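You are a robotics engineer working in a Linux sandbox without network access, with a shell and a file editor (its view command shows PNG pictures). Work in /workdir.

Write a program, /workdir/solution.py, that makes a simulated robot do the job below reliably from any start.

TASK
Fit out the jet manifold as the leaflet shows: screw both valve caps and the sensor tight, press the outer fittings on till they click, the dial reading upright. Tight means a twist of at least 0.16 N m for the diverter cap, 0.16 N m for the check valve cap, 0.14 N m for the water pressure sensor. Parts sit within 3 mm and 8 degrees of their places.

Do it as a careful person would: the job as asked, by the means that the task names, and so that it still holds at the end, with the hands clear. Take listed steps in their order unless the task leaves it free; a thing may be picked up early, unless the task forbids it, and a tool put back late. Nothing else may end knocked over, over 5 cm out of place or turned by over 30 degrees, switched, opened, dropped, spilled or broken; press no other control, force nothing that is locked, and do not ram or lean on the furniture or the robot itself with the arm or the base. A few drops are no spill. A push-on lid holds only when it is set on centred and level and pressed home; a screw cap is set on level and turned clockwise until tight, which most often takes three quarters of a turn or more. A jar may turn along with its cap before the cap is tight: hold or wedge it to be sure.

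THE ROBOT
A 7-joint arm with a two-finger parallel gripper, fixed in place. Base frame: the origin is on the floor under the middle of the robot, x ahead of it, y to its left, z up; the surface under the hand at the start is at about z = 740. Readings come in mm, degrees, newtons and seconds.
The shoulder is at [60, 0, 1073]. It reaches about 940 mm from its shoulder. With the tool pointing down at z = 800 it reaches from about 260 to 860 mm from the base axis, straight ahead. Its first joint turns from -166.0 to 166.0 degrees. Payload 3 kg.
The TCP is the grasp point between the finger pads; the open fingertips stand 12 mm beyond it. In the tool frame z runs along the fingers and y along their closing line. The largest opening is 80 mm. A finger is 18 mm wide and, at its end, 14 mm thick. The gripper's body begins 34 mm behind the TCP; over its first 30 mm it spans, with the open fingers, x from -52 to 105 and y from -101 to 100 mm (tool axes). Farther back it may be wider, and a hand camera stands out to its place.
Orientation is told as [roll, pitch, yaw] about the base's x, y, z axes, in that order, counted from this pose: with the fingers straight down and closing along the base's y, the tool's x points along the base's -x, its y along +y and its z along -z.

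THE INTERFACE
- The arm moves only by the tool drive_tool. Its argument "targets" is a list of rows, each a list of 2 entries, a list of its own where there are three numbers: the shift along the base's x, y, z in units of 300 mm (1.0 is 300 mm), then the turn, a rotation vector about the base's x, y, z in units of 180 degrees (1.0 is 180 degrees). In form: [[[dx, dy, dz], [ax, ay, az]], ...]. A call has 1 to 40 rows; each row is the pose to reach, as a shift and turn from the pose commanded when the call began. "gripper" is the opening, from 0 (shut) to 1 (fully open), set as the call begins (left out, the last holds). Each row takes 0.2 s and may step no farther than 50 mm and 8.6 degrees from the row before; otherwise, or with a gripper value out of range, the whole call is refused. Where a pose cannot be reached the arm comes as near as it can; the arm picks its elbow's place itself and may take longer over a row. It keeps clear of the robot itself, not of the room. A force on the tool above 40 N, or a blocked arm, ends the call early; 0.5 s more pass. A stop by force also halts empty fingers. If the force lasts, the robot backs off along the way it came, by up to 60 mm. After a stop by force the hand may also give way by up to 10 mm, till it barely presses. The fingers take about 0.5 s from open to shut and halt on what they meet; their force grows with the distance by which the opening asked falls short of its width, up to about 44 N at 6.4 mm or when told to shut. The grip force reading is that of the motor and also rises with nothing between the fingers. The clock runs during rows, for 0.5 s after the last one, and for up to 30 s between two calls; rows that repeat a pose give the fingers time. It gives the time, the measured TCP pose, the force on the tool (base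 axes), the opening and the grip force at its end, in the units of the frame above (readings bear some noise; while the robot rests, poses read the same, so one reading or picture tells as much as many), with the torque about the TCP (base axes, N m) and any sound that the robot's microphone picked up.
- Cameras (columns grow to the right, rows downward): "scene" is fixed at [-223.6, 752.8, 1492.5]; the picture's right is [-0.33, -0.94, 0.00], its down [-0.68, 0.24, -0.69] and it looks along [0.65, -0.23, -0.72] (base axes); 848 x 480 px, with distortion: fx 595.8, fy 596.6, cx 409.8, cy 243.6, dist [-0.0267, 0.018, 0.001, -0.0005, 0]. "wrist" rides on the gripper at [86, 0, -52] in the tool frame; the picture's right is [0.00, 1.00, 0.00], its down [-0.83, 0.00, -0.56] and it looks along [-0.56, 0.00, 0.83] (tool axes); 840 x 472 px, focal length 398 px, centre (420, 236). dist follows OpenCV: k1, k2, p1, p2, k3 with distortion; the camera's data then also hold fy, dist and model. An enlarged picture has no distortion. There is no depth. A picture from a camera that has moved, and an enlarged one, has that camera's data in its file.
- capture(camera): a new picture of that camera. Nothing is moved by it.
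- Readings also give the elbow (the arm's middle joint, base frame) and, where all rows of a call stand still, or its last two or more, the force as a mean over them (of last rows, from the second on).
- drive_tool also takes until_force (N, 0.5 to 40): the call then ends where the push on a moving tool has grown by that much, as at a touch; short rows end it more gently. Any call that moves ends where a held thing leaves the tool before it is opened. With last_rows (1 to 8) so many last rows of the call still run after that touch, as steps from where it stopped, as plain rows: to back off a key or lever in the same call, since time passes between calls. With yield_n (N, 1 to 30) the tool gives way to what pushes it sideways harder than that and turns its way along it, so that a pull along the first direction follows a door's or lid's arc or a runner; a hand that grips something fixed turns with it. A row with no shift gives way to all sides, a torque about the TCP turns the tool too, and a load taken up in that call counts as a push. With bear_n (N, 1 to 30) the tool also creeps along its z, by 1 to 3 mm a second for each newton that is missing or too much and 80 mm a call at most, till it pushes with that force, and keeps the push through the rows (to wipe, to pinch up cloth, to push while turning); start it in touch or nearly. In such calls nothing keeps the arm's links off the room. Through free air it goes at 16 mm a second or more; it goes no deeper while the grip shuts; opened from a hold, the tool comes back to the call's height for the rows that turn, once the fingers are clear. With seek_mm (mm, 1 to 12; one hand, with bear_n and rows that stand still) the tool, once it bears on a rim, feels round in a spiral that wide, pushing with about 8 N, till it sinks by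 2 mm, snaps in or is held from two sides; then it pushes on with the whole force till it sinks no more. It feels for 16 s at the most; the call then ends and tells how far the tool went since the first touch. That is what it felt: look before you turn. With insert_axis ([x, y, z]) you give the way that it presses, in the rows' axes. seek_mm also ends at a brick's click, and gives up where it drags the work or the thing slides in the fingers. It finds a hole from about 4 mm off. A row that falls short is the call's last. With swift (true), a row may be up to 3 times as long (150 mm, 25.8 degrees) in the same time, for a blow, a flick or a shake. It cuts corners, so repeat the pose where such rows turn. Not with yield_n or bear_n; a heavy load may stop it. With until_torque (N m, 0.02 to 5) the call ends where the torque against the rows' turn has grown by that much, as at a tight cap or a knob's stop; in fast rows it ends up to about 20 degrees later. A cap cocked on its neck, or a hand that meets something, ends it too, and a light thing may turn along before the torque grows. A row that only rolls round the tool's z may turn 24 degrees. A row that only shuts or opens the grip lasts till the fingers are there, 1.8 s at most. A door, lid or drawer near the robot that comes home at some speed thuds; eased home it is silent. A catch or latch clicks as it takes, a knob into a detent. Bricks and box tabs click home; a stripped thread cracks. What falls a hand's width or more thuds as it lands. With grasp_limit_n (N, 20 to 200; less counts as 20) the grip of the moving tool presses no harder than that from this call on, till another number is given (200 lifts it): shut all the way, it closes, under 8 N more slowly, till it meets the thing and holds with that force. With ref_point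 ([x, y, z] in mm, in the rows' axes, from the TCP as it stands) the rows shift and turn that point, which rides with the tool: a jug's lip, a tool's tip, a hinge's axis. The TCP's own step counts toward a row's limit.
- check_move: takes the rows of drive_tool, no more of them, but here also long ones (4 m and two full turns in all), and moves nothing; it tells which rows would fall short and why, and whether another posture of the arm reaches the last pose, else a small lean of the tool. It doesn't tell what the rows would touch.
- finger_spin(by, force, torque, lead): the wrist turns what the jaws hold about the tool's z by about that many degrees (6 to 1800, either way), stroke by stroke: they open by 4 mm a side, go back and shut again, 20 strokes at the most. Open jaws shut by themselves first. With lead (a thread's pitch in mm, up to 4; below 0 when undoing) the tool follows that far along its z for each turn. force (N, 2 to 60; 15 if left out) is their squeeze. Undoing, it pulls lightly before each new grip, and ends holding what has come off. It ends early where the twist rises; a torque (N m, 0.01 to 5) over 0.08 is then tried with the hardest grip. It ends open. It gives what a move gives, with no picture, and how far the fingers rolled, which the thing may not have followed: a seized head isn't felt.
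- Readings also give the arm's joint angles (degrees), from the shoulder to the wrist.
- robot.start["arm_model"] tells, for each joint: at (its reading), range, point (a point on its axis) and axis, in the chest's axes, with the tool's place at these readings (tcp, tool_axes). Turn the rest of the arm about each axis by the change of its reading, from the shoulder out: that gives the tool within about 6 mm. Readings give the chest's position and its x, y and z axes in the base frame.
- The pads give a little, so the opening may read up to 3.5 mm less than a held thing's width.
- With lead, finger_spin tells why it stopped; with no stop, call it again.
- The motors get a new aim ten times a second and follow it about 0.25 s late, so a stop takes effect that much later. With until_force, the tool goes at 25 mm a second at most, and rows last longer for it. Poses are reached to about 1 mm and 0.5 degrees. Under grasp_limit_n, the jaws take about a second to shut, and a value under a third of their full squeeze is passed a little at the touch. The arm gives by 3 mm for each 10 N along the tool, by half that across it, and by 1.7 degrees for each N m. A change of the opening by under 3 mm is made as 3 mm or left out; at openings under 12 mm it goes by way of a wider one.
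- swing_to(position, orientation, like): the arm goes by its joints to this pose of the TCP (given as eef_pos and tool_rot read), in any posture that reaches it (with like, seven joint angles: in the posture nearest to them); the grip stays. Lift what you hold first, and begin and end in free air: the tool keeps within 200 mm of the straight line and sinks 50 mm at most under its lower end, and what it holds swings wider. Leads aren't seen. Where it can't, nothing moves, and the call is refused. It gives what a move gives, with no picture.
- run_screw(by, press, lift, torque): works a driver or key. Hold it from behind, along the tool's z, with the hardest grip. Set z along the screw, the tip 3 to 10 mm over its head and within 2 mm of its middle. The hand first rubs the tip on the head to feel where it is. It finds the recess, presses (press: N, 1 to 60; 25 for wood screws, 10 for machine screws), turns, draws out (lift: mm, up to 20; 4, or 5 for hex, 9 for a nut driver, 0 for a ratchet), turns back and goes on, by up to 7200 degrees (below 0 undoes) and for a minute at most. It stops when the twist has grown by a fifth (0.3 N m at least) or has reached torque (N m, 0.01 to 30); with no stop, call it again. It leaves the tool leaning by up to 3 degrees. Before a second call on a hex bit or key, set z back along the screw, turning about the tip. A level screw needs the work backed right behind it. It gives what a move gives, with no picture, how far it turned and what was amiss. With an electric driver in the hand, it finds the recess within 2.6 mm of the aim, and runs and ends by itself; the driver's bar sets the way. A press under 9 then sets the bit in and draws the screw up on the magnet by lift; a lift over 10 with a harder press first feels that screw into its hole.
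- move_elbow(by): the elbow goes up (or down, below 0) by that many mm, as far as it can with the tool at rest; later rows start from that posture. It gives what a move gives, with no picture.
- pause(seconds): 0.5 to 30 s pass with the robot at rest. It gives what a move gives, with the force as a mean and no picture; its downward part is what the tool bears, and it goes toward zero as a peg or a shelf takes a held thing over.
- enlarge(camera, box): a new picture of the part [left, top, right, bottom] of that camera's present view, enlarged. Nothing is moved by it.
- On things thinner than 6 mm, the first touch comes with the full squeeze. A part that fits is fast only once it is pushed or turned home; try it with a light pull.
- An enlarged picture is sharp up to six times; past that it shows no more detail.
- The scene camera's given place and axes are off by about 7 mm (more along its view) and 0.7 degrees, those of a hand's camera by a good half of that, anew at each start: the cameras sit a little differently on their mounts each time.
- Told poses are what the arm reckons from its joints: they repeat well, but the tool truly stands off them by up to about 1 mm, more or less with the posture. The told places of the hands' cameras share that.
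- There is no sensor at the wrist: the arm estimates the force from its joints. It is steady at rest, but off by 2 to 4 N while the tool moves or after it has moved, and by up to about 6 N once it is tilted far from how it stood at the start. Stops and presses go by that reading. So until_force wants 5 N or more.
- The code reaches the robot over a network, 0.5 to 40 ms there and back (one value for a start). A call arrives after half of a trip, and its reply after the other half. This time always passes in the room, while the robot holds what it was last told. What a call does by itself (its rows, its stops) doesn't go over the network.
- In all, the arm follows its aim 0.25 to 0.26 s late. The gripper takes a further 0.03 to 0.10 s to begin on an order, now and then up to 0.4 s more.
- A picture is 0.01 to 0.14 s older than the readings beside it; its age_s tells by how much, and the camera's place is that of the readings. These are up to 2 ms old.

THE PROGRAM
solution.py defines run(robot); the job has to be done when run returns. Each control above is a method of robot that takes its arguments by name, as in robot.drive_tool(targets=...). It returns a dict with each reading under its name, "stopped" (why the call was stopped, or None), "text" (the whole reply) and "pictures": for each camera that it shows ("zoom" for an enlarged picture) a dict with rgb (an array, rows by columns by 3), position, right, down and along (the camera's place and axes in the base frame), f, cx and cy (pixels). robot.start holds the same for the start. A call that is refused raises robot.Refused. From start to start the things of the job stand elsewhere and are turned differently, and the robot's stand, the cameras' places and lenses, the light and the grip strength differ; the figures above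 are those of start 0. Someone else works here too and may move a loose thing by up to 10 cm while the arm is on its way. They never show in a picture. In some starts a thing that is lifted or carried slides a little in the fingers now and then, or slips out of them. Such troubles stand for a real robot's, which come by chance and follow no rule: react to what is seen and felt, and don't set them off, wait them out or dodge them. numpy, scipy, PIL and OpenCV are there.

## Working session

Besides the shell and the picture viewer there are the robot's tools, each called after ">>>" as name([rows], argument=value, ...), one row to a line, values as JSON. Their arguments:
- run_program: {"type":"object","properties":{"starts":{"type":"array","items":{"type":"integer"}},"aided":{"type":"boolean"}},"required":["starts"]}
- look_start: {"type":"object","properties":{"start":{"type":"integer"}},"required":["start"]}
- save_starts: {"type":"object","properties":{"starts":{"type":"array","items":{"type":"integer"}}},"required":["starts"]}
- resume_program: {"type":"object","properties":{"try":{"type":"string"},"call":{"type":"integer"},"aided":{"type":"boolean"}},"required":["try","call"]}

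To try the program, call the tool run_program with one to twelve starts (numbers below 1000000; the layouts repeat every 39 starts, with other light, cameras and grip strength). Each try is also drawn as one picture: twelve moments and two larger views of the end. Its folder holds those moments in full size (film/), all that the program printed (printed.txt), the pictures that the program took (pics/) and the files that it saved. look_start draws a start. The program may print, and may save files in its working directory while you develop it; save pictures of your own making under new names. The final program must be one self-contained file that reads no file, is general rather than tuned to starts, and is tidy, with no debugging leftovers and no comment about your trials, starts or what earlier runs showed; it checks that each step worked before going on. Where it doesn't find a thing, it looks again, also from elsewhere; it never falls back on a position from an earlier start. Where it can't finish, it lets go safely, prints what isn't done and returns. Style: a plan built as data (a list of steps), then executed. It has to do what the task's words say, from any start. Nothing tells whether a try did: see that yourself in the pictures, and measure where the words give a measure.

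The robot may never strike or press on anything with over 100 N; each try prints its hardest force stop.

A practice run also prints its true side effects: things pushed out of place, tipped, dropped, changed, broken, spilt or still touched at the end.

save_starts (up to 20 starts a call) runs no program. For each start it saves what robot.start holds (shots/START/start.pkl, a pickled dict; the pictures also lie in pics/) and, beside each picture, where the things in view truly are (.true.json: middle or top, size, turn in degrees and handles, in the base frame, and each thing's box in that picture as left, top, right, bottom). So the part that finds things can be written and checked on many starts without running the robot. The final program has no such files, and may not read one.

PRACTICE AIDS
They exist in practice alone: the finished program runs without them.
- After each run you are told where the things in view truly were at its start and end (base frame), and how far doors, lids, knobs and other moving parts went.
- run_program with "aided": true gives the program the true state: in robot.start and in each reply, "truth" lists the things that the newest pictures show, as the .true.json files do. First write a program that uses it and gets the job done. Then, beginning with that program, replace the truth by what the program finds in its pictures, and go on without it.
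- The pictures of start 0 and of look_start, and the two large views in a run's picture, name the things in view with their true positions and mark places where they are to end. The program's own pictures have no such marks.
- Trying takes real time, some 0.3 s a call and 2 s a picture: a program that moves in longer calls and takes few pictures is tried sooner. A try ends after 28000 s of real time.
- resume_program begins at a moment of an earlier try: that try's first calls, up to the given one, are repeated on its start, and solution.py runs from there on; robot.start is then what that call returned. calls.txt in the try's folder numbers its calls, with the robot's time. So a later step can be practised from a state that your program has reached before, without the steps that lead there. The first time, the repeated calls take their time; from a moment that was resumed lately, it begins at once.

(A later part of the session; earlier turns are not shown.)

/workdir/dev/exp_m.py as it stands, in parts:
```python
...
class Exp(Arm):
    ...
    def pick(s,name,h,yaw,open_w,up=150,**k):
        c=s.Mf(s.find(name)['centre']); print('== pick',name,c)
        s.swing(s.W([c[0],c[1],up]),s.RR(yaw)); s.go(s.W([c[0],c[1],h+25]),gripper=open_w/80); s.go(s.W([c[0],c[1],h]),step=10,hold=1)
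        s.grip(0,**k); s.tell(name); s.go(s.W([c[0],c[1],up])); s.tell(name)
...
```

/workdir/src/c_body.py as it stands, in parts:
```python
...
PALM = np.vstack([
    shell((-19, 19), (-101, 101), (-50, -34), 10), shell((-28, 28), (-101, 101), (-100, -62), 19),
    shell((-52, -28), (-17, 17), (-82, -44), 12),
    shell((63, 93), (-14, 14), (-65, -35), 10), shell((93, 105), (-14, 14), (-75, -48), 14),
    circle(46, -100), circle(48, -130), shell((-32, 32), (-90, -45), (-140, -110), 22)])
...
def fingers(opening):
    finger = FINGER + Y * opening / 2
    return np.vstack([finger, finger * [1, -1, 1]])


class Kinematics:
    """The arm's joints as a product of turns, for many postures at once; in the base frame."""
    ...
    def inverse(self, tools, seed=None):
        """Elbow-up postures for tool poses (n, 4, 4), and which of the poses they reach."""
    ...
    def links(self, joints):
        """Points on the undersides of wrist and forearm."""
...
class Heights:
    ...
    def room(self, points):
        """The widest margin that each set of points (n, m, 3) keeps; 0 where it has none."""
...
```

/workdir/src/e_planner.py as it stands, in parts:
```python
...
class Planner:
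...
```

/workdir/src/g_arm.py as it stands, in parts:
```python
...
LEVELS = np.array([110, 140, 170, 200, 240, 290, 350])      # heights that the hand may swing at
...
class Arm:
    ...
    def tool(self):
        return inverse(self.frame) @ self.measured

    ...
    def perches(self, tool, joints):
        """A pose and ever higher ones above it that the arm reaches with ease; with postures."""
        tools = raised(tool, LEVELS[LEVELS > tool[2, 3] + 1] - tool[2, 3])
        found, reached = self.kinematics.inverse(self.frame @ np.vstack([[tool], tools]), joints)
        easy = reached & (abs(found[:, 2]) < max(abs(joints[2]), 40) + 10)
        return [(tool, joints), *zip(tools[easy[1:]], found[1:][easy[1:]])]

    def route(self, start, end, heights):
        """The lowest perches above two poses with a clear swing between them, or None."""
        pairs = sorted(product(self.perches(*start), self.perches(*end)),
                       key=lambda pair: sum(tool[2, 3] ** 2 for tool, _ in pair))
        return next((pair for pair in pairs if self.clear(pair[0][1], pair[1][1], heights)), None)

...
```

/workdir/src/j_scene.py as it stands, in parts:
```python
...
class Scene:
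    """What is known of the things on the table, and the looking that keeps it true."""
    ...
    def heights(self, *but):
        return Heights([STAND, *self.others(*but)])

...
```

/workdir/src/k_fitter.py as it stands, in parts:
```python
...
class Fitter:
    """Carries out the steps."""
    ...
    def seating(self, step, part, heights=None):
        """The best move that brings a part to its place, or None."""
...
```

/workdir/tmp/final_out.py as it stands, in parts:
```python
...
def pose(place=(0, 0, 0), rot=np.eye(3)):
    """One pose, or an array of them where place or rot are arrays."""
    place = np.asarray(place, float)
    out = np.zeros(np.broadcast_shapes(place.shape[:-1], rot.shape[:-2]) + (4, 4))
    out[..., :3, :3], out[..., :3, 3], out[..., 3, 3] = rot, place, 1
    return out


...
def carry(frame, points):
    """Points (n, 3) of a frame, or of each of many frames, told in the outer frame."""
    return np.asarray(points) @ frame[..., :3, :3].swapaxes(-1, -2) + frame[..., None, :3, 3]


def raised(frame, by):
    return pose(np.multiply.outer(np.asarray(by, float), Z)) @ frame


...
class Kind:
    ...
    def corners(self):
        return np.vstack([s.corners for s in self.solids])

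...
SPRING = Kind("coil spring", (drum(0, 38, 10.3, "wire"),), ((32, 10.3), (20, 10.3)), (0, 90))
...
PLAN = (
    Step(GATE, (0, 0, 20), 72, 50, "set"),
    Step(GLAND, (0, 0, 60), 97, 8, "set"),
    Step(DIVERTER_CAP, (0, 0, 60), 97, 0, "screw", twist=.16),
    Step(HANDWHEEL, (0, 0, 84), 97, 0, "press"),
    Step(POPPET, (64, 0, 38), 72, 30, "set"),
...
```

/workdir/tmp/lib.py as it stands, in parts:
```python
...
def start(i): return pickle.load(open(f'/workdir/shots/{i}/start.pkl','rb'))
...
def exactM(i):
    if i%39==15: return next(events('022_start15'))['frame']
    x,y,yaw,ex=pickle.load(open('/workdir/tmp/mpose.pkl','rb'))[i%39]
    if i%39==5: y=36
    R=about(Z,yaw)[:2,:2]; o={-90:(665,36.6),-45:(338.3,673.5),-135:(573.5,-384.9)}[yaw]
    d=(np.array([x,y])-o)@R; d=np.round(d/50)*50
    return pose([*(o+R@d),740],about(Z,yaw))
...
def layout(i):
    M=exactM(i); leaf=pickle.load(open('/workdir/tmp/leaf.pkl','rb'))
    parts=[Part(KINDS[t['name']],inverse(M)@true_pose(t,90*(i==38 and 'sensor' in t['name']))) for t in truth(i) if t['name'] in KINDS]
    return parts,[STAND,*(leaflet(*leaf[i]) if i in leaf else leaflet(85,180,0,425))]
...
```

>>> run_program(starts=[117,122,126,129,130,131,133,134,135])

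```text
start 117: the program ran to its end; ended at 1140 s after 621 calls; force stops 0; side effects: none; picture: runs/028_start117/film.png
truly, at the start (base frame, mm): diverter gate middle [402.0, 418.0, 778.0], turned -41.0 degrees; stem gland middle [275.0, 752.0, 751.0], turned -131.0 degrees; check valve poppet middle [104.0, 568.0, 763.0], turned 103.0 degrees; coil spring middle [358.0, 811.0, 759.0], turned 131.0 degrees; diverter cap middle [417.0, 308.0, 748.0], turned -163.0 degrees; valve handwheel middle [174.0, 715.0, 752.0], turned -72.0 degrees; check valve cap middle [240.0, 583.0, 755.0], turned -135.0 degrees; hose barb middle [337.0, 457.0, 751.0], turned 104.0 degrees; hose barb middle [211.0, 453.0, 751.0], turned 14.0 degrees; hose barb middle [592.0, 548.0, 751.0], turned 38.0 degrees; blanking stopper middle [502.0, 492.0, 752.0], turned 143.0 degrees; pressure gauge middle [662.0, 592.0, 760.0], turned 123.0 degrees; water pressure sensor middle [297.0, 643.0, 763.0], turned 59.0 degrees; drain cap middle [515.0, 361.0, 750.0], turned -69.0 degrees; small capacitor middle [560.0, 281.0, 772.0], turned -45.0 degrees; capacitor boot middle [598.0, 230.0, 751.0], turned -45.0 degrees
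truly, at the end (base frame, mm): stem gland middle [339.0, 672.0, 811.0], turned 108.0 degrees; diverter cap middle [339.0, 672.0, 808.0], turned 5.0 degrees; valve handwheel middle [339.0, 673.0, 836.0], turned 0.0 degrees; check valve cap middle [384.0, 627.0, 815.0], turned 167.0 degrees; hose barb middle [439.0, 572.0, 824.0], turned -104.0 degrees; hose barb middle [415.0, 596.0, 824.0], turned -106.0 degrees; hose barb middle [487.0, 524.0, 824.0], turned -105.0 degrees; blanking stopper middle [463.0, 548.0, 816.0], turned -134.0 degrees; pressure gauge middle [464.0, 621.0, 806.0], turned -44.0 degrees; water pressure sensor middle [416.0, 525.0, 811.0], turned 63.0 degrees; drain cap middle [452.0, 489.0, 796.0], turned 36.0 degrees; gauge stand middle [537.0, 647.0, 748.0], turned -45.0 degrees; manifold leaflet middle [559.0, 847.0, 873.0], turned -45.0 degrees

start 122: the program ran to its end; ended at 1100 s after 598 calls; force stops 0; side effects: none; picture: runs/028_start122/film.png
truly, at the start (base frame, mm): diverter gate middle [486.0, 102.0, 778.0], turned 33.0 degrees; stem gland middle [689.0, 182.0, 751.0], turned 118.0 degrees; check valve poppet middle [620.0, 14.0, 763.0], turned 96.0 degrees; coil spring middle [624.0, 127.0, 759.0], turned -35.0 degrees; diverter cap middle [431.0, -158.0, 748.0], turned 19.0 degrees; valve handwheel middle [839.0, 77.0, 752.0], turned -35.0 degrees; check valve cap middle [616.0, -210.0, 755.0], turned -105.0 degrees; hose barb middle [613.0, 76.0, 751.0], turned 76.0 degrees; hose barb middle [526.0, -113.0, 751.0], turned 105.0 degrees; hose barb middle [492.0, -34.0, 751.0], turned -173.0 degrees; blanking stopper middle [675.0, -216.0, 752.0], turned 177.0 degrees; pressure gauge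 middle [798.0, -313.0, 760.0], turned 173.0 degrees; water pressure sensor middle [769.0, -8.0, 763.0], turned 165.0 degrees; drain cap middle [546.0, -239.0, 750.0], turned -172.0 degrees; small capacitor middle [595.0, -397.0, 772.0], turned -90.0 degrees; gauge stand middle [837.0, -122.0, 748.0], turned -90.0 degrees
truly, at the end (base frame, mm): stem gland middle [715.0, 36.0, 811.0], turned -135.0 degrees; diverter cap middle [715.0, 36.0, 808.0], turned 81.0 degrees; valve handwheel middle [716.0, 36.0, 836.0], turned 0.0 degrees; check valve cap middle [715.0, -28.0, 815.0], turned 32.0 degrees; hose barb middle [715.0, -174.0, 824.0], turned 149.0 degrees; hose barb middle [715.0, -106.0, 824.0], turned -151.0 degrees; hose barb middle [715.0, -72.0, 824.0], turned -150.0 degrees; blanking stopper middle [715.0, -140.0, 816.0], turned -150.0 degrees; pressure gauge middle [767.0, -89.0, 806.0], turned -89.0 degrees; water pressure sensor middle [665.0, -123.0, 811.0], turned -149.0 degrees; drain cap middle [665.0, -174.0, 796.0], turned 67.0 degrees; gauge stand middle [837.0, -122.0, 748.0], turned -90.0 degrees; small capacitor middle [595.0, -397.0, 772.0], turned -90.0 degrees; manifold leaflet middle [994.0, -65.0, 873.0], turned -90.0 degrees

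start 126: the program ran to its end; ended at 1116 s after 595 calls; force stops 0; side effects: none; picture: runs/028_start126/film.png
truly, at the start (base frame, mm): diverter gate middle [666.0, -291.0, 778.0], turned 40.0 degrees; stem gland middle [726.0, -340.0, 751.0], turned -43.0 degrees; check valve poppet middle [585.0, -268.0, 763.0], turned 105.0 degrees; coil spring middle [655.0, -454.0, 759.0], turned -151.0 degrees; diverter cap middle [310.0, -543.0, 748.0], turned -166.0 degrees; valve handwheel middle [494.0, -244.0, 752.0], turned -25.0 degrees; check valve cap middle [387.0, -300.0, 755.0], turned 2.0 degrees; hose barb middle [331.0, -445.0, 751.0], turned 38.0 degrees; hose barb middle [519.0, -170.0, 751.0], turned 17.0 degrees; hose barb middle [303.0, -337.0, 751.0], turned 0.0 degrees; blanking stopper middle [415.0, -402.0, 752.0], turned 111.0 degrees; pressure gauge middle [277.0, -402.0, 760.0], turned 43.0 degrees; water pressure sensor middle [540.0, -322.0, 763.0], turned 154.0 degrees; drain cap middle [383.0, -203.0, 750.0], turned 41.0 degrees; small capacitor middle [175.0, -595.0, 772.0], turned -135.0 degrees; capacitor boot middle [124.0, -633.0, 751.0], turned -135.0 degrees
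truly, at the end (base frame, mm): stem gland middle [566.0, -375.0, 811.0], turned 32.0 degrees; diverter cap middle [566.0, -374.0, 808.0], turned -133.0 degrees; valve handwheel middle [567.0, -375.0, 836.0], turned 0.0 degrees; check valve cap middle [521.0, -419.0, 815.0], turned -71.0 degrees; hose barb middle [418.0, -523.0, 824.0], turned 164.0 degrees; hose barb middle [490.0, -450.0, 824.0], turned 163.0 degrees; hose barb middle [466.0, -474.0, 824.0], turned 170.0 degrees; blanking stopper middle [442.0, -499.0, 816.0], turned 165.0 degrees; pressure gauge middle [515.0, -499.0, 806.0], turned -133.0 degrees; water pressure sensor middle [419.0, -451.0, 811.0], turned -173.0 degrees; drain cap middle [383.0, -487.0, 796.0], turned -123.0 degrees; gauge stand middle [541.0, -572.0, 748.0], turned -135.0 degrees; small capacitor middle [175.0, -595.0, 772.0], turned -135.0 degrees; capacitor boot middle [124.0, -633.0, 751.0], turned -135.0 degrees; manifold leaflet middle [705.0, -619.0, 873.0], turned -135.0 degrees; water slinger middle [80.0, -677.0, 745.0], turned -135.0 degrees

start 129: the program ran to its end; ended at 1117 s after 599 calls; force stops 0; side effects: none; picture: runs/028_start129/film.png
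truly, at the start (base frame, mm): diverter gate middle [95.0, 630.0, 778.0], turned 69.0 degrees; stem gland middle [168.0, 659.0, 751.0], turned -69.0 degrees; check valve poppet middle [193.0, 728.0, 763.0], turned -136.0 degrees; coil spring middle [350.0, 795.0, 759.0], turned -7.0 degrees; diverter cap middle [645.0, 435.0, 748.0], turned 79.0 degrees; valve handwheel middle [291.0, 756.0, 752.0], turned 1.0 degrees; check valve cap middle [314.0, 402.0, 755.0], turned 169.0 degrees; hose barb middle [449.0, 726.0, 751.0], turned 36.0 degrees; hose barb middle [231.0, 585.0, 751.0], turned 86.0 degrees; hose barb middle [574.0, 347.0, 751.0], turned 55.0 degrees; blanking stopper middle [273.0, 524.0, 752.0], turned -109.0 degrees; pressure gauge middle [514.0, 482.0, 760.0], turned -67.0 degrees; water pressure sensor middle [436.0, 413.0, 755.0], turned 140.0 degrees; drain cap middle [639.0, 564.0, 750.0], turned 105.0 degrees
truly, at the end (base frame, mm): stem gland middle [339.0, 673.0, 811.0], turned -114.0 degrees; diverter cap middle [339.0, 673.0, 808.0], turned -144.0 degrees; valve handwheel middle [339.0, 673.0, 836.0], turned -135.0 degrees; check valve cap middle [384.0, 627.0, 815.0], turned 126.0 degrees; hose barb middle [415.0, 596.0, 824.0], turned -106.0 degrees; hose barb middle [439.0, 572.0, 824.0], turned -104.0 degrees; hose barb middle [487.0, 524.0, 824.0], turned -105.0 degrees; blanking stopper middle [463.0, 548.0, 816.0], turned -105.0 degrees; pressure gauge middle [464.0, 621.0, 806.0], turned -45.0 degrees; water pressure sensor middle [416.0, 525.0, 811.0], turned -117.0 degrees; drain cap middle [452.0, 489.0, 796.0], turned 121.0 degrees; gauge stand middle [537.0, 647.0, 748.0], turned -45.0 degrees; small capacitor middle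 [560.0, 282.0, 772.0], turned -45.0 degrees; manifold leaflet middle [588.0, 812.0, 873.0], turned -44.0 degrees
truly, parts that move: bench grinder switch turns from -7 (shut) to 7 (open) degrees: -7 at the start, -7 to -7 on the way, -7 at the end

start 130: the program ran to its end; ended at 1298 s after 684 calls; force stops 0; side effects: none; picture: runs/028_start130/film.png
truly, at the start (base frame, mm): diverter gate middle [248.0, 621.0, 778.0], turned 144.0 degrees; stem gland middle [374.0, 768.0, 751.0], turned 134.0 degrees; check valve poppet middle [305.0, 651.0, 763.0], turned -154.0 degrees; coil spring middle [355.0, 702.0, 759.0], turned -156.0 degrees; diverter cap middle [448.0, 243.0, 748.0], turned -10.0 degrees; valve handwheel middle [417.0, 721.0, 752.0], turned -29.0 degrees; check valve cap middle [238.0, 429.0, 755.0], turned -122.0 degrees; hose barb middle [491.0, 686.0, 751.0], turned -36.0 degrees; hose barb middle [356.0, 513.0, 751.0], turned -118.0 degrees; hose barb middle [543.0, 324.0, 751.0], turned -131.0 degrees; blanking stopper middle [377.0, 358.0, 752.0], turned -20.0 degrees; pressure gauge middle [673.0, 468.0, 760.0], turned 171.0 degrees; water pressure sensor middle [314.0, 381.0, 755.0], turned 100.0 degrees; drain cap middle [597.0, 433.0, 750.0], turned 162.0 degrees; small capacitor middle [631.0, 211.0, 772.0], turned -45.0 degrees; capacitor boot middle [668.0, 159.0, 751.0], turned -45.0 degrees
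truly, at the end (base frame, mm): diverter cap middle [409.0, 602.0, 808.0], turned 126.0 degrees; check valve cap middle [455.0, 556.0, 815.0], turned -17.0 degrees; hose barb middle [510.0, 501.0, 824.0], turned -105.0 degrees; hose barb middle [486.0, 525.0, 824.0], turned -46.0 degrees; hose barb middle [558.0, 453.0, 824.0], turned -164.0 degrees; blanking stopper middle [534.0, 477.0, 816.0], turned -104.0 degrees; pressure gauge middle [535.0, 550.0, 806.0], turned -45.0 degrees; water pressure sensor middle [486.0, 454.0, 811.0], turned -77.0 degrees; drain cap middle [523.0, 418.0, 796.0], turned 117.0 degrees; gauge stand middle [607.0, 576.0, 748.0], turned -45.0 degrees; small capacitor middle [631.0, 211.0, 772.0], turned -45.0 degrees; manifold leaflet middle [655.0, 751.0, 873.0], turned -45.0 degrees
truly, parts that move: bench grinder switch turns from -7 (shut) to 7 (open) degrees: -7 at the start, -7 to -7 on the way, -7 at the end
diverter gate: the diverter gate is not where it was

start 131: the program ran to its end; ended at 1132 s after 602 calls; force stops 0; side effects: none; picture: runs/028_start131/film.png
truly, at the start (base frame, mm): diverter gate middle [471.0, 167.0, 778.0], turned -117.0 degrees; stem gland middle [783.0, 219.0, 751.0], turned 114.0 degrees; check valve poppet middle [596.0, 163.0, 763.0], turned -31.0 degrees; coil spring middle [856.0, 239.0, 759.0], turned 119.0 degrees; diverter cap middle [644.0, -164.0, 748.0], turned -54.0 degrees; valve handwheel middle [618.0, 75.0, 752.0], turned -70.0 degrees; check valve cap middle [842.0, 84.0, 755.0], turned 14.0 degrees; hose barb middle [559.0, -125.0, 751.0], turned 12.0 degrees; hose barb middle [552.0, 275.0, 751.0], turned 166.0 degrees; hose barb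 middle [829.0, -140.0, 751.0], turned 157.0 degrees; blanking stopper middle [451.0, -86.0, 752.0], turned 171.0 degrees; pressure gauge middle [543.0, -39.0, 760.0], turned 136.0 degrees; water pressure sensor middle [747.0, -174.0, 755.0], turned 141.0 degrees; drain cap middle [462.0, -146.0, 750.0], turned 56.0 degrees
truly, at the end (base frame, mm): stem gland middle [715.0, 136.0, 811.0], turned 36.0 degrees; diverter cap middle [715.0, 136.0, 808.0], turned -7.0 degrees; valve handwheel middle [716.0, 136.0, 836.0], turned 134.0 degrees; check valve cap middle [715.0, 72.0, 815.0], turned 151.0 degrees; hose barb middle [715.0, 28.0, 824.0], turned -150.0 degrees; hose barb middle [715.0, -74.0, 824.0], turned -142.0 degrees; hose barb middle [715.0, -6.0, 824.0], turned -150.0 degrees; blanking stopper middle [715.0, -40.0, 816.0], turned -150.0 degrees; pressure gauge middle [767.0, 11.0, 806.0], turned -89.0 degrees; water pressure sensor middle [665.0, -23.0, 811.0], turned -121.0 degrees; drain cap middle [665.0, -74.0, 796.0], turned -78.0 degrees; gauge stand middle [837.0, -22.0, 748.0], turned -90.0 degrees; manifold leaflet middle [984.0, 0.0, 873.0], turned -90.0 degrees

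start 133: the program ran to its end; ended at 1224 s after 666 calls; force stops 0; side effects: none; picture: runs/028_start133/film.png
truly, at the start (base frame, mm): diverter gate middle [617.0, 204.0, 778.0], turned -132.0 degrees; stem gland middle [518.0, 53.0, 751.0], turned 76.0 degrees; check valve poppet middle [584.0, 12.0, 763.0], turned 4.0 degrees; coil spring middle [457.0, 86.0, 759.0], turned -144.0 degrees; diverter cap middle [657.0, -197.0, 748.0], turned -175.0 degrees; valve handwheel middle [840.0, 208.0, 752.0], turned -131.0 degrees; check valve cap middle [528.0, -214.0, 755.0], turned -2.0 degrees; hose barb middle [594.0, -106.0, 751.0], turned 113.0 degrees; hose barb middle [784.0, -190.0, 751.0], turned -165.0 degrees; hose barb middle [617.0, 87.0, 751.0], turned -151.0 degrees; blanking stopper middle [677.0, -289.0, 752.0], turned -104.0 degrees; pressure gauge middle [805.0, 67.0, 760.0], turned 130.0 degrees; water pressure sensor middle [783.0, -10.0, 763.0], turned -87.0 degrees; drain cap middle [622.0, -56.0, 750.0], turned 29.0 degrees; small capacitor middle [595.0, -347.0, 772.0], turned -90.0 degrees; capacitor boot middle [585.0, -410.0, 751.0], turned -90.0 degrees
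truly, at the end (base frame, mm): stem gland middle [715.0, 86.0, 811.0], turned -90.0 degrees; diverter cap middle [715.0, 86.0, 808.0], turned -130.0 degrees; valve handwheel middle [716.0, 86.0, 836.0], turned 0.0 degrees; check valve cap middle [715.0, 22.0, 815.0], turned 44.0 degrees; hose barb middle [715.0, -56.0, 824.0], turned -150.0 degrees; hose barb middle [715.0, -22.0, 824.0], turned -151.0 degrees; hose barb middle [715.0, -124.0, 824.0], turned 149.0 degrees; blanking stopper middle [715.0, -90.0, 816.0], turned 99.0 degrees; pressure gauge middle [767.0, -39.0, 806.0], turned -89.0 degrees; water pressure sensor middle [665.0, -73.0, 811.0], turned -147.0 degrees; drain cap middle [665.0, -124.0, 796.0], turned 74.0 degrees; gauge stand middle [837.0, -72.0, 748.0], turned -90.0 degrees; manifold leaflet middle [983.0, -33.0, 873.0], turned -90.0 degrees
hose barb: the held thing left the tool; the commanded pose is now the measured one
blanking stopper: the held thing left the tool; the commanded pose is now the measured one

start 134: the program ran to its end; ended at 1231 s after 657 calls; force stops 0; side effects: none; picture: runs/028_start134/film.png
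truly, at the start (base frame, mm): diverter gate middle [429.0, 57.0, 778.0], turned -97.0 degrees; stem gland middle [786.0, 166.0, 751.0], turned -164.0 degrees; check valve poppet middle [735.0, 243.0, 763.0], turned 66.0 degrees; coil spring middle [650.0, 203.0, 759.0], turned -34.0 degrees; diverter cap middle [470.0, -229.0, 748.0], turned -36.0 degrees; valve handwheel middle [601.0, 274.0, 752.0], turned 160.0 degrees; check valve cap middle [458.0, 255.0, 755.0], turned -66.0 degrees; hose barb middle [750.0, 102.0, 751.0], turned 175.0 degrees; hose barb middle [654.0, -165.0, 751.0], turned -119.0 degrees; hose barb middle [577.0, 42.0, 751.0], turned 169.0 degrees; blanking stopper middle [554.0, -113.0, 752.0], turned -45.0 degrees; pressure gauge middle [669.0, -247.0, 760.0], turned 11.0 degrees; water pressure sensor middle [546.0, 97.0, 755.0], turned 52.0 degrees; drain cap middle [512.0, 106.0, 750.0], turned 135.0 degrees; small capacitor middle [545.0, -297.0, 772.0], turned -90.0 degrees; capacitor boot middle [535.0, -360.0, 751.0], turned -90.0 degrees
truly, at the end (base frame, mm): stem gland middle [665.0, 136.0, 811.0], turned 166.0 degrees; diverter cap middle [665.0, 136.0, 808.0], turned -5.0 degrees; valve handwheel middle [666.0, 136.0, 836.0], turned -90.0 degrees; check valve cap middle [665.0, 72.0, 815.0], turned 162.0 degrees; hose barb middle [665.0, -6.0, 824.0], turned 167.0 degrees; hose barb middle [665.0, -74.0, 824.0], turned 153.0 degrees; hose barb middle [665.0, 28.0, 824.0], turned -75.0 degrees; blanking stopper middle [665.0, -40.0, 816.0], turned -150.0 degrees; pressure gauge middle [717.0, 11.0, 806.0], turned -88.0 degrees; water pressure sensor middle [615.0, -23.0, 811.0], turned 69.0 degrees; drain cap middle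 [615.0, -74.0, 796.0], turned 15.0 degrees; gauge stand middle [787.0, -22.0, 748.0], turned -90.0 degrees; small capacitor middle [545.0, -297.0, 772.0], turned -90.0 degrees; capacitor boot middle [535.0, -360.0, 751.0], turned -90.0 degrees; manifold leaflet middle [944.0, 68.0, 873.0], turned -90.0 degrees; water slinger middle [535.0, -422.0, 745.0], turned -90.0 degrees

start 135: the program ran to its end; ended at 1289 s after 800 calls; force stops 0; side effects: none; picture: runs/028_start135/film.png
truly, at the start (base frame, mm): diverter gate middle [682.0, 228.0, 778.0], turned 47.0 degrees; stem gland middle [408.0, 218.0, 751.0], turned 98.0 degrees; check valve poppet middle [581.0, 271.0, 763.0], turned -2.0 degrees; coil spring middle [429.0, 315.0, 759.0], turned 44.0 degrees; diverter cap middle [748.0, -172.0, 748.0], turned -25.0 degrees; valve handwheel middle [756.0, 272.0, 752.0], turned 9.0 degrees; check valve cap middle [776.0, 106.0, 755.0], turned -27.0 degrees; hose barb middle [565.0, 151.0, 751.0], turned -2.0 degrees; hose barb middle [472.0, 232.0, 751.0], turned -25.0 degrees; hose barb middle [516.0, -203.0, 751.0], turned -2.0 degrees; blanking stopper middle [555.0, -28.0, 752.0], turned 38.0 degrees; pressure gauge middle [565.0, -135.0, 760.0], turned -91.0 degrees; water pressure sensor middle [451.0, -99.0, 755.0], turned 14.0 degrees; drain cap middle [620.0, -139.0, 750.0], turned -53.0 degrees; small capacitor middle [545.0, -297.0, 772.0], turned -90.0 degrees; capacitor boot middle [535.0, -360.0, 751.0], turned -90.0 degrees
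truly, at the end (base frame, mm): stem gland middle [665.0, 136.0, 811.0], turned 83.0 degrees; check valve poppet middle [665.0, 72.0, 801.0], turned -8.0 degrees; coil spring middle [422.0, 315.0, 759.0], turned 41.0 degrees; diverter cap middle [665.0, 136.0, 808.0], turned 37.0 degrees; valve handwheel middle [665.0, 135.0, 836.0], turned -45.0 degrees; check valve cap middle [776.0, 106.0, 755.0], turned -27.0 degrees; hose barb middle [457.0, 78.0, 751.0], turned 136.0 degrees; hose barb middle [472.0, 232.0, 751.0], turned -25.0 degrees
coil spring: the arm has no clear way
coil spring: the arm has no clear way
coil spring: the arm has no clear way
coil spring: the arm has no clear way
coil spring: the arm has no clear way
coil spring: the arm has no clear way
coil spring: the arm has no clear way
coil spring: the arm has no clear way
coil spring: the arm has no clear way
gave up on the coil spring; not done: coil spring, check valve cap, hose barb, hose barb, blanking stopper, hose barb, pressure gauge, water pressure sensor, drain cap
```

View /workdir/runs/028_start135/film.png

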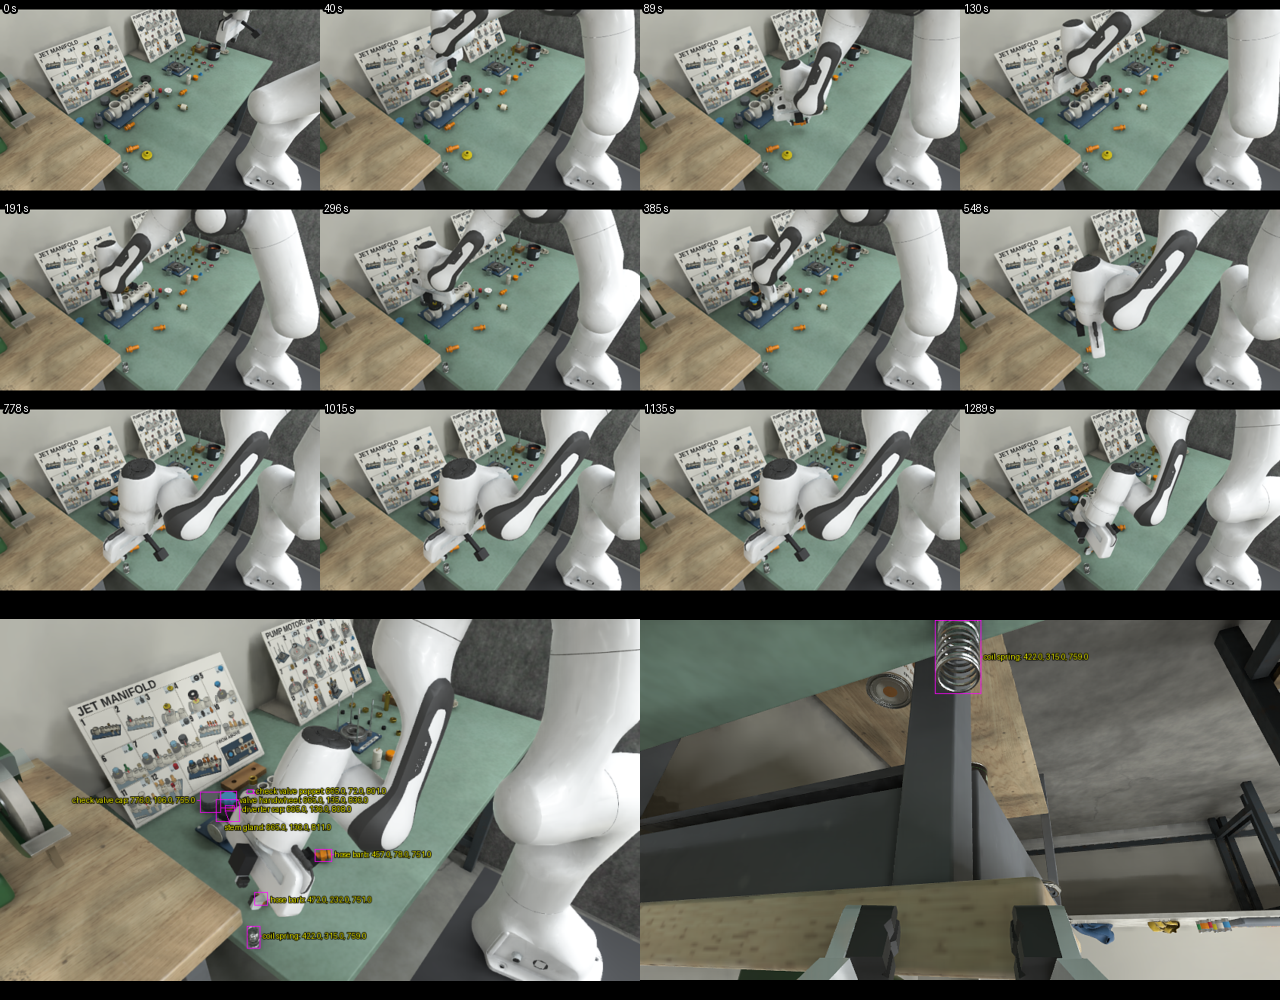

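View /workdir/runs/028_start130/film.png

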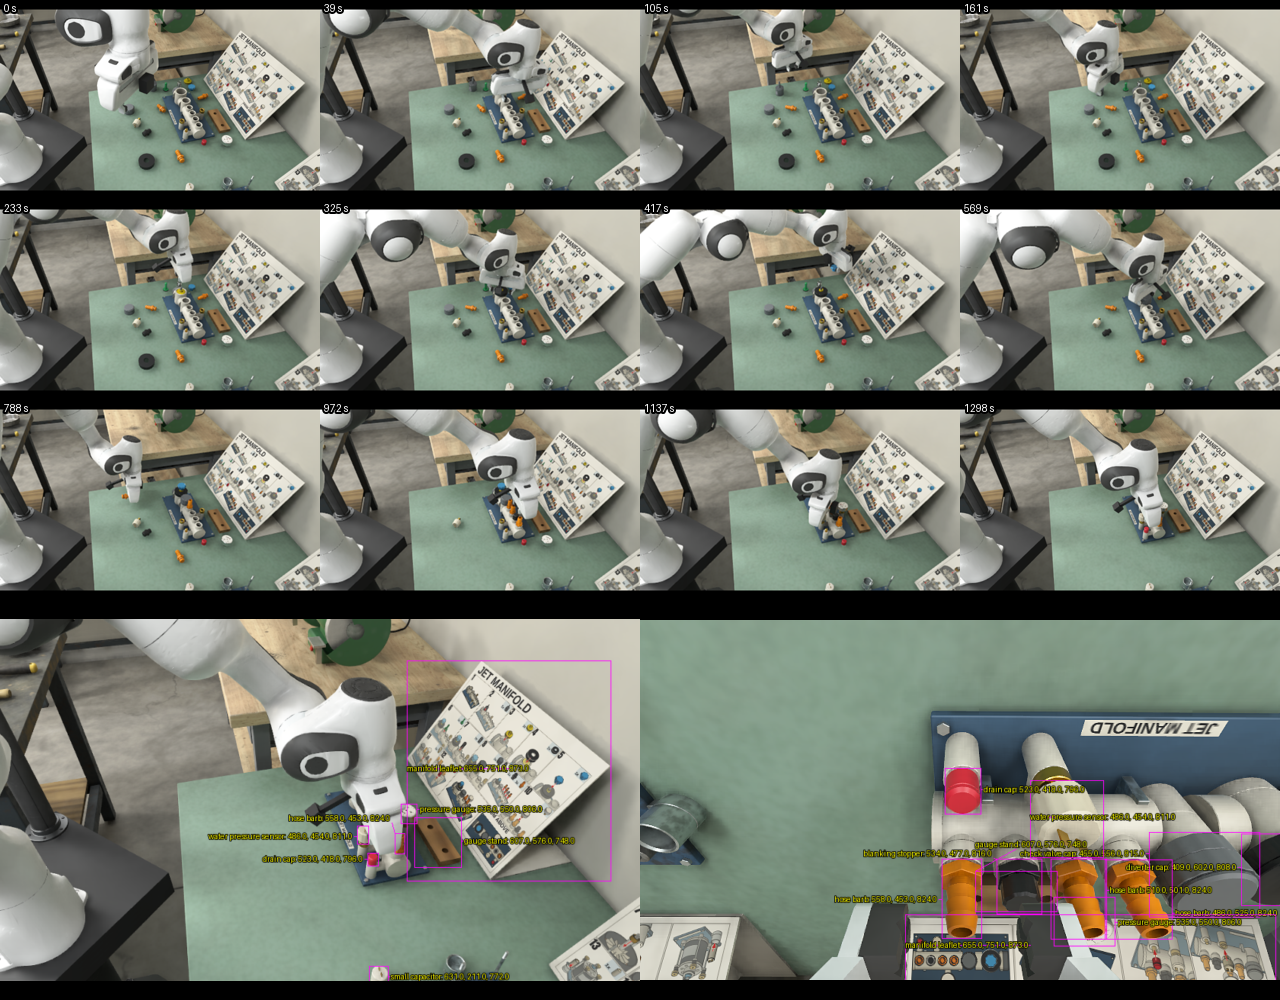

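```bash
cd /workdir && ls runs/028_start135 runs/028_start135/film && ls runs/028_start135/pics | wc -l && wc -l runs/028_start135/calls.txt && sed -n 200,262p runs/028_start135/calls.txt | cut -c1-170
```

```text
runs/028_start135:
calls.txt
film
film.png
pics
printed.txt
solution.py

runs/028_start135/film:
00_0s.png
01_40s.png
02_89s.png
03_130s.png
04_191s.png
05_296s.png
06_385s.png
07_548s.png
08_778s.png
09_1015s.png
10_1135s.png
11_1289s.png
382
800 runs/028_start135/calls.txt
200 390.2 s drive_tool
201 392.6 s swing_to
202 393.6 s pause
203 393.7 s capture
204 397.6 s drive_tool
205 399.6 s swing_to
206 400.6 s pause
207 400.6 s capture
208 401.5 s drive_tool
209 403.6 s drive_tool
210 404.7 s pause
211 404.7 s capture
212 406.0 s drive_tool
213 406.9 s drive_tool
214 408.2 s pause
215 408.9 s drive_tool
216 410.1 s drive_tool
217 411.1 s pause
218 411.1 s capture
219 415.3 s drive_tool
220 416.0 s drive_tool
221 417.1 s drive_tool
222 418.3 s drive_tool
223 419.2 s drive_tool
224 420.7 s drive_tool
225 422.1 s drive_tool
226 424.8 s swing_to
227 426.2 s swing_to
228 427.3 s pause
229 427.3 s capture
230 429.7 s swing_to
231 430.7 s pause
232 430.7 s capture
233 433.3 s swing_to
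234 434.4 s pause
235 434.4 s capture
236 436.8 s swing_to
237 437.8 s pause
238 437.8 s capture
239 440.4 s swing_to
240 441.4 s pause
241 441.4 s capture
242 444.5 s swing_to
243 445.5 s pause
244 445.5 s capture
245 447.8 s swing_to
246 448.9 s pause
247 448.9 s capture
248 450.4 s swing_to
249 451.4 s pause
250 451.4 s capture
251 463.2 s swing_to
252 464.3 s drive_tool
253 465.4 s pause
254 465.4 s capture
255 468.0 s swing_to
256 469.0 s pause
257 469.0 s capture
258 473.0 s drive_tool
259 475.3 s swing_to
260 476.3 s pause
261 476.3 s capture
262 477.2 s drive_tool
```

```bash
cd /workdir && cat tmp/dry.py && cat tmp/lib.py && cat dev/log.py && ls runs/028_start135/pics | sed -n 70,100p | tr '\n' ' ' && cat runs/028_start135/pics/$(ls runs/028_start135/pics | grep json | sed -n 40p)
```

```text
exec(open('/workdir/tmp/lib.py').read())
out=[]
def note(what,*a):
    if what=='stroke' and a[2]>6: out.append(f'stroke{a}')
class Dry(Fitter):
    def __init__(s,i):
        s.arm=FakeArm(i); s.arm.tool=pose((0,0,900)); s.planner=Planner(s.arm); s.scene=Scene(s.arm,None); s.held=None
        s.scene.parts,room=layout(i); s.scene.leaflet=room[1:]
    def shift(s,part):
        m=s.staging(part)
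        if m is None: raise Mishap('staging none')
        out.append(f'[{part.kind.name[-6:]} {lean_of(part.pose):.0f}>{lean_of(m.goal):.0f} c{m.cost:.0f}]'); part.pose=m.goal
for i in map(int,sys.argv[1:]):
    t=time.time(); f=Dry(i); out.clear()
    try:
        f.clear_ahead(); out.append('|')
        for step in PLAN:
            part=f.choose(step); m=f.seating(step,part)
            if m.cost>8: out.append(f'{part.kind.name[-6:]}:{m.cost:.0f}/h{180-lean_of(m.goal@m.grasp):.0f}')
            part.pose=pose(step.place)
            if step.how=='screw': f.stroke(step,part,2*step.kind.grips[0][1]+12)
            part.fitted=True
    except Mishap as e: out.append('FAIL '+str(e))
    print(i,f'{time.time()-t:.0f}s',*out,flush=True)
import sys,json,pickle,glob,time,os
for f in sorted(glob.glob('/workdir/src/[a-x]_*.py')): exec(compile(open(f).read(),f,'exec'))
np.set_printoptions(suppress=True,linewidth=200)
KINDS={k.name:k for k in (GATE,GLAND,DIVERTER_CAP,HANDWHEEL,POPPET,SPRING,CHECK_CAP,BARB,STOPPER,GAUGE,SENSOR,DRAIN_CAP)}
def true_pose(t,off=0):
    k=KINDS[t['name']]; L=t['size'][2]
    if t['tilt']<20: R=about(Z,t['yaw'])
    else: R=about(Z,t['yaw']+off+(-180 if k is SENSOR else 90 if k is GAUGE else -90))@about(Y,t['tilt'])@about(Z,90)
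    return pose(np.array(t['centre'])-R[:,2]*L/2,R)
def start(i): return pickle.load(open(f'/workdir/shots/{i}/start.pkl','rb'))
def truth(i):
    T={}
    for cam in ('scene','wrist'):
        for t in json.load(open(f'/workdir/shots/{i}/pics/000_{cam}.true.json'))['things']:
            if 'centre' in t: T[t['name'],tuple(t['centre'])]=t
    return list(T.values())
def montage(ims,cols,path):
    h=max(i.shape[0] for i in ims); w=max(i.shape[1] for i in ims); rows=-(-len(ims)//cols); out=np.zeros((h*rows,w*cols,3),np.uint8)
    for k,i in enumerate(ims): out[k//cols*h:k//cols*h+i.shape[0],k%cols*w:k%cols*w+i.shape[1]]=i
    cv2.imwrite(path,out[...,::-1])
def exactM(i):
    if i%39==15: return next(events('022_start15'))['frame']
    x,y,yaw,ex=pickle.load(open('/workdir/tmp/mpose.pkl','rb'))[i%39]
    if i%39==5: y=36
    R=about(Z,yaw)[:2,:2]; o={-90:(665,36.6),-45:(338.3,673.5),-135:(573.5,-384.9)}[yaw]
    d=(np.array([x,y])-o)@R; d=np.round(d/50)*50
    return pose([*(o+R@d),740],about(Z,yaw))
def overlay(pic,rgb,solids,col=(255,0,255),scale=1):
    for s in solids:
        c=s.corners
        if ((c-pic.camera[:3,3])@pic.camera[:3,2]).min()<15: continue
        q=(pic.project(c)+.5)*scale-.5
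        if len(c)==8:
            for a in range(8):
                for b in (1,2,4):
                    if not a&b: cv2.line(rgb,*[tuple(np.int32(np.clip(q[k],-1e5,1e5)*16)) for k in (a,a|b)],col,1,cv2.LINE_AA,4)
        else:
            cv2.polylines(rgb,[cv2.convexHull(np.int32(q*16)),np.int32(q[len(q)//2:]*16)],True,col,1,cv2.LINE_AA,4)
    return rgb
def survey(i,recal=True):
    d=pickle.load(open(sorted(glob.glob(f'/workdir/runs/*_start{i}/survey.pkl'))[-1],'rb'))
    P=[]; table=Picture(d['start']['pictures']['scene'],None).table
    for s in d['shots']:
        p=Picture(s,table); p.rgb=s['rgb']; P.append(p)
        for finger in np.split(fingers(80),2):
            fill(p.open,p.project((finger[:,None]+grid(*[(-1.5,1.5)]*3)).reshape(-1,3),d['seat']),0)
    if recal: d['frame'],d['mount'],d['e']=calibrate(P,d['second'])
    for p in P: p.camera=inverse(d['frame'])@p.told@d['mount']
    return P,d

class FakeArm:
    def __init__(s,i): s.kinematics=Kinematics(start(i)); s.frame=exactM(i)
def layout(i):
    M=exactM(i); leaf=pickle.load(open('/workdir/tmp/leaf.pkl','rb'))
    parts=[Part(KINDS[t['name']],inverse(M)@true_pose(t,90*(i==38 and 'sensor' in t['name']))) for t in truth(i) if t['name'] in KINDS]
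    return parts,[STAND,*(leaflet(*leaf[i]) if i in leaf else leaflet(85,180,0,425))]
import builtins
builtins.note=lambda *a:None
def events(pattern,what=None):
    for f in sorted(glob.glob(f'/workdir/runs/{pattern}/events.pkl')):
        for e in pickle.load(open(f,'rb')):
            e['dir']=os.path.dirname(f); e['tag']=e['dir'].split('/')[-1].replace('_start','.')+':'+str(e['n'])
            if what is None or e['what'] in what: yield e
def evpic(e):
    b=sorted(glob.glob(e['dir']+'/pics/*_wrist.json'),key=lambda f:int(f.split('/')[-1].split('_')[0]))[e['pic']][:-5]; d=json.load(open(b+'.json')); d['rgb']=cv2.imread(b+'.png')[...,::-1].copy()
    p=Picture(d,e['table']); p.rgb=d['rgb']
    for finger in np.split(fingers(e['width']),2):
        fill(p.open,p.project((finger[:,None]+grid(*[(-1.5,1.5)]*3)).reshape(-1,3),e['seat']@e['mount']),0)
    p.camera=inverse(e['frame'])@p.told@e['mount']; return p
class Still:
    def __init__(s,e,p): s.tool=e['tool']; s.p=p; s.width=e['width']; s.frame=e['frame']
    def shoot(s): return s.p
    def look(s,*a): return s.p
def evscene(e):
    p=evpic(e); st=Still(e,p); sc=Scene(st,st); sc.leaflet=leaflet(85,184); part=Part(KINDS[e['kind']],e['before'])
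    sc.parts=[Part(KINDS[k],f) for k,f in e['others']]+[part]; sc.heights=lambda *a:None
    return sc,part,p
def everr(e,frame):
    k=KINDS[e['kind']]; c=carry(frame,[Z*k.length/2])[0]
    L=[(carry(inverse(e['frame']),[t['centre']])[0]-c,t['tilt']) for t in e['truth']]
    return min(L,key=lambda x:np.linalg.norm(x[0])) if L else (np.full(3,np.nan),np.nan)
def evcrop(p,part,frames,half=60,scale=3,solids=None):
    c=np.int32(p.project(Part(part.kind,frames[0]).middle if solids is None else carry(frames[0],solids[0].corners).mean(0)))
    im=cv2.resize(p.rgb,None,fx=scale,fy=scale,interpolation=cv2.INTER_CUBIC)
    for f,col in zip(frames,((255,0,255),(0,255,255),(255,255,0))): overlay(p,im,moved(solids or part.kind.solids,f),col,scale)
    im=cv2.copyMakeBorder(im,*[half*scale]*4,cv2.BORDER_CONSTANT); x,y=np.clip(c,0,p.size)*scale
    return im[y:y+2*half*scale,x:x+2*half*scale].copy()
def label(im,text): cv2.putText(im,text,(3,14),0,.45,(255,255,0),1,cv2.LINE_AA); return im
import pickle, time, re, traceback
LOG=open('log.txt','w'); EVENTS=[]; TAP=None; FIT=None
class Tap:
    def __init__(s,robot): s.r=robot; s.start=robot.start; s.Refused=robot.Refused; s.truth=robot.start.get('truth',[]); s.time=0; s.n=0; s.pics=0; s.last=None
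    def __getattr__(s,name):
        def call(**k):
            try: o=getattr(s.r,name)(**k)
            except s.Refused as e: say('  ! refused',name,e,np.round(FIT.arm.joints),np.round(k.get('like',0))); raise
            s.n+=1; s.time=o.get('time',s.time); s.pics+=name=='capture'
            if o.get('truth'): s.truth=o['truth']
            if 'seek_mm' in k: say('  seek',re.sub(r'\s+',' ',' '.join(l for l in o['text'].split('\n') if not re.match(r'(time|eef|tool_rot|wrist_f|ft_|grip_|joint|elbow|chest|truth|mean)',l)))[:300])
            if o.get('heard') and o['heard']!='snap' or (o.get('stopped') and 'until_force' not in k and name!='finger_spin'): say('  !',name,o.get('heard'),o.get('stopped'))
            return o
        return call
def say(*a): print(f'{TAP.n} {TAP.time:.0f}s p{TAP.pics}',*a,file=LOG,flush=True)
def f1(v): return '('+' '.join(f'{x:.1f}' for x in v)+')'
def things():
    T=TAP.truth; T=T.get('things',[]) if isinstance(T,dict) else T
    return [t for t in T if 'centre' in t]
def true(part,frame):
    arm=FIT.arm; c=carry(frame,[Z*part.kind.length/2])[0]; L=[(carry(inverse(arm.frame),[t['centre']])[0],t) for t in things() if t['name']==part.kind.name]
    if not L: return ''
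    p,t=min(L,key=lambda x:np.linalg.norm(x[0]-c)); R=arm.tool[:3,:3]
    out=f"err{f1((p-c)@R)} tilt {t['tilt']}/{lean_of(frame):.0f}"
    if part.kind.folds and t['tilt']<20: out+=f" spin {wrap(t['yaw']-heading_of((arm.frame@frame)[:3,0]),360/part.kind.folds):.0f}"
    if np.linalg.norm(p-c)>3: out+=' OFF'
    if abs(t['tilt']-lean_of(frame))>12: out+=' TILT'
    return out
def note(what,*a):
    arm=FIT.arm
    if what=='stock': return say(what,len(a[0]),*[p.kind.name[-6:]+f1(p.middle)+true(p,p.pose) for p in a[0] if 'OFF' in true(p,p.pose) or p.kind not in (BARB,SENSOR,STOPPER) and lean_of(p.pose)>20 or 'TILT' in true(p,p.pose)])
    if a and isinstance(a[0],Part):
        part,frame=a[:2]; R=arm.tool[:3,:3]; d=(Part(part.kind,frame).middle-part.middle)@R; w=turn_of(frame[:3,:3]@part.pose[:3,:3].T)@R
        if what in ('look','reach','hover','inspect'):
            EVENTS.append(dict(what=what,n=TAP.n,pic=TAP.pics,kind=part.kind.name,before=part.pose,after=frame,tool=arm.tool,width=arm.width,frame=arm.frame,mount=FIT.scene.eyes.mount,seat=FIT.scene.eyes.seat,table=FIT.scene.eyes.table,truth=[t for t in things() if t['name']==part.kind.name],others=[(p.kind.name,p.pose) for p in FIT.scene.parts if p is not part]))
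            pickle.dump(EVENTS,open('events.pkl','wb'))
        return say(what,part.kind.name[-6:],f'at{f1(Part(part.kind,frame).middle)} h{180-lean_of(arm.tool):.0f}',f'moved{f1(d)}{f1(w)}'*(what in ('look','hover','spin')),true(part,frame),*[f'{x:.2f}' for x in a[2:]])
    say(what,*[round(x,3) if isinstance(x,float) else x for x in a])
real_run=run; real_init=Fitter.__init__
def init(s,robot):
    global FIT; FIT=s; real_init(s,robot)
Fitter.__init__=init
def run(robot):
    global TAP; TAP=Tap(robot); t=time.process_time()
    try: real_run(TAP)
    except Exception: print(traceback.format_exc()[-500:]); say(traceback.format_exc())
    print('fitted',sum(p.fitted for p in FIT.scene.parts),'cpu',round(time.process_time()-t))
221_wrist.png 235_wrist.json 235_wrist.png 239_wrist.json 239_wrist.png 243_wrist.json 243_wrist.png 251_wrist.json 251_wrist.png 262_wrist.json 262_wrist.png 266_wrist.json 266_wrist.png 269_wrist.json 269_wrist.png 272_wrist.json 272_wrist.png 275_wrist.json 275_wrist.png 278_wrist.json 278_wrist.png 281_wrist.json 281_wrist.png 284_wrist.json 284_wrist.png 289_wrist.json 289_wrist.png 292_wrist.json 292_wrist.png 296_wrist.json 296_wrist.png {"position": [585.7, 148.7, 944.4], "right": [0.7063, 0.708, -0.0009], "down": [0.5402, -0.5382, 0.6469], "along": [0.4575, -0.4574, -0.7626], "f": 397.7, "cx": 420.0, "cy": 236.0, "age_s": 0.05}
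```

```bash
cd /workdir && cat > tmp/t135.py <<'EOF'
exec(open('/workdir/tmp/lib.py').read())
class KArm(Arm):
    def __init__(s,i):
        s.kinematics=Kinematics(start(i)); s.frame=exactM(i); s.load=np.zeros((0,3)); s.width=80
i=18
arm=KArm(i); arm.measured=arm.frame@pose((0,0,900)); pl=Planner(arm); sc=Scene(arm,None); sc.parts,room=layout(i); sc.leaflet=room[1:]
f=Fitter.__new__(Fitter); f.arm,f.planner,f.scene,f.held=arm,pl,sc,None
for step in PLAN[:5]:
    p=next(p for p in sc.parts if p.kind is step.kind); p.pose=pose(step.place); p.fitted=True
step=PLAN[5]; part=next(p for p in sc.parts if p.kind is SPRING); print(part.middle)
m=f.seating(step,part); print(m.pick.round(2),m.cost,m.pick_joints.round(),m.place_joints.round())
h=sc.heights(part); tool=raised(m.pick,20); j=arm.kinematics.inverse(arm.frame@tool[None],m.pick_joints)[0][0]
arm.width=m.width; arm.load=carry(inverse(m.grasp),part.kind.corners[::3])
for t,q in arm.perches(tool,j):
    print(t[:3,3].round(),q.round(),h.room(carry(t[None],np.vstack([fingers(arm.width),PALM,arm.load]))),h.room(carry(inverse(arm.frame),arm.kinematics.links(q[None]))))
tools=raised(tool,LEVELS-tool[2,3]); print(arm.kinematics.inverse(arm.frame@tools,j)); print(arm.kinematics.low,arm.kinematics.high)
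print(arm.route((tool,j),(raised(m.goal@m.grasp,52),m.place_joints),h))
EOF
python3 tmp/t135.py
```

```text
[-178.4 -236.    19. ]Traceback (most recent call last):
  File "/workdir/tmp/t135.py", line 11, in <module>
    m=f.seating(step,part); print(m.pick.round(2),m.cost,m.pick_joints.round(),m.place_joints.round())
                                  ^^^^^^
AttributeError: 'NoneType' object has no attribute 'pick'
```

```bash
cd /workdir && sed -i 's/^m=f.seating(step,part); /m=f.seating(step,part) or f.staging(part); /' tmp/t135.py && python3 tmp/t135.py
```

```text
[-178.4 -236.    19. ]
[[   0.85    0.07   -0.52 -175.09]
 [  -0.02   -0.99   -0.16 -235.02]
 [  -0.53    0.15   -0.84   35.96]
 [   0.      0.      0.      1.  ]] 12.801225337656811 [  22.   15.    8.  141.   64.   34. -119.] [   9.   21.    1.  133.    3.   58. -177.]
[-175. -235.   56.] [  23.   23.   13.  137.   71.   28. -123.] [10.] [16.]
[-175. -235.  110.] [  28.   13.    7.  140.   65.   33. -115.] [10.] [16.]
[-175. -235.  140.] [  30.    9.    5.  141.   61.   36. -110.] [16.] [16.]
[-175. -235.  170.] [  32.    4.    2.  142.   57.   38. -105.] [16.] [16.]
[-175. -235.  200.] [  33.    0.    0.  142.   54.   41. -101.] [16.] [16.]
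[-175. -235.  240.] [ 35.  -5.  -2. 142.  48.  45. -95.] [16.] [16.]
[-175. -235.  290.] [ 36. -10.  -4. 140.  43.  50. -88.] [16.] [16.]
[-175. -235.  350.] [ 36. -15.  -5. 137.  38.  56. -82.] [16.] [16.]
(array([[  27.99792531,   13.42344295,    7.23260719,  140.21368805,   65.11602023,   33.28023562, -114.6979473 ],
       [  30.16453067,    8.70244876,    4.55586299,  141.3735057 ,   61.40353528,   35.78412621, -110.02063336],
       [  31.99338185,    4.24731433,    2.14547393,  142.09888453,   57.48457683,   38.30193474, -105.33394649],
       [  33.48092632,    0.08457362,    0.04138986,  142.36433158,   53.52838333,   40.90855735, -100.72693154],
       [  34.91999594,   -4.94759807,   -2.21078557,  141.97262042,   48.48256916,   44.61474841,  -94.86639117],
       [  35.90394323,  -10.27811146,   -4.10378712,  140.27178948,   42.99154226,   49.69317013,  -88.24576424],
       [  36.20621706,  -15.1069782 ,   -5.27381645,  136.53241529,   37.97632652,   56.35498708,  -81.5257675 ]]), array([ True,  True,  True,  True,  True,  True,  True]))
[-164.  -99. -164.    6. -164.  -33. -209.] [164.  99. 164. 174. 164. 179. 119.]
((array([[   0.84946534,    0.06953349,   -0.52304276, -175.08910015],
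       [  -0.02019081,   -0.98626922,   -0.16390654, -235.02066427],
       [  -0.52725797,    0.14979359,   -0.83639758,  140.        ],
       [   0.        ,    0.        ,    0.        ,    1.        ]]), array([  30.16453067,    8.70244876,    4.55586299,  141.3735057 ,   61.40353528,   35.78412621, -110.02063336])), (array([[  -0.07421065,    0.99614469,    0.04678177,   59.70422701],
       [   0.84268073,    0.08772545,   -0.53121882, -216.64142271],
       [  -0.53327476,    0.        ,   -0.8459421 ,   88.01972734],
       [   0.        ,    0.        ,    0.        ,    1.        ]]), array([   9.49171072,   21.0237487 ,    0.62379771,  133.30587572,    2.94241585,   57.83622858, -177.19310396])))
```

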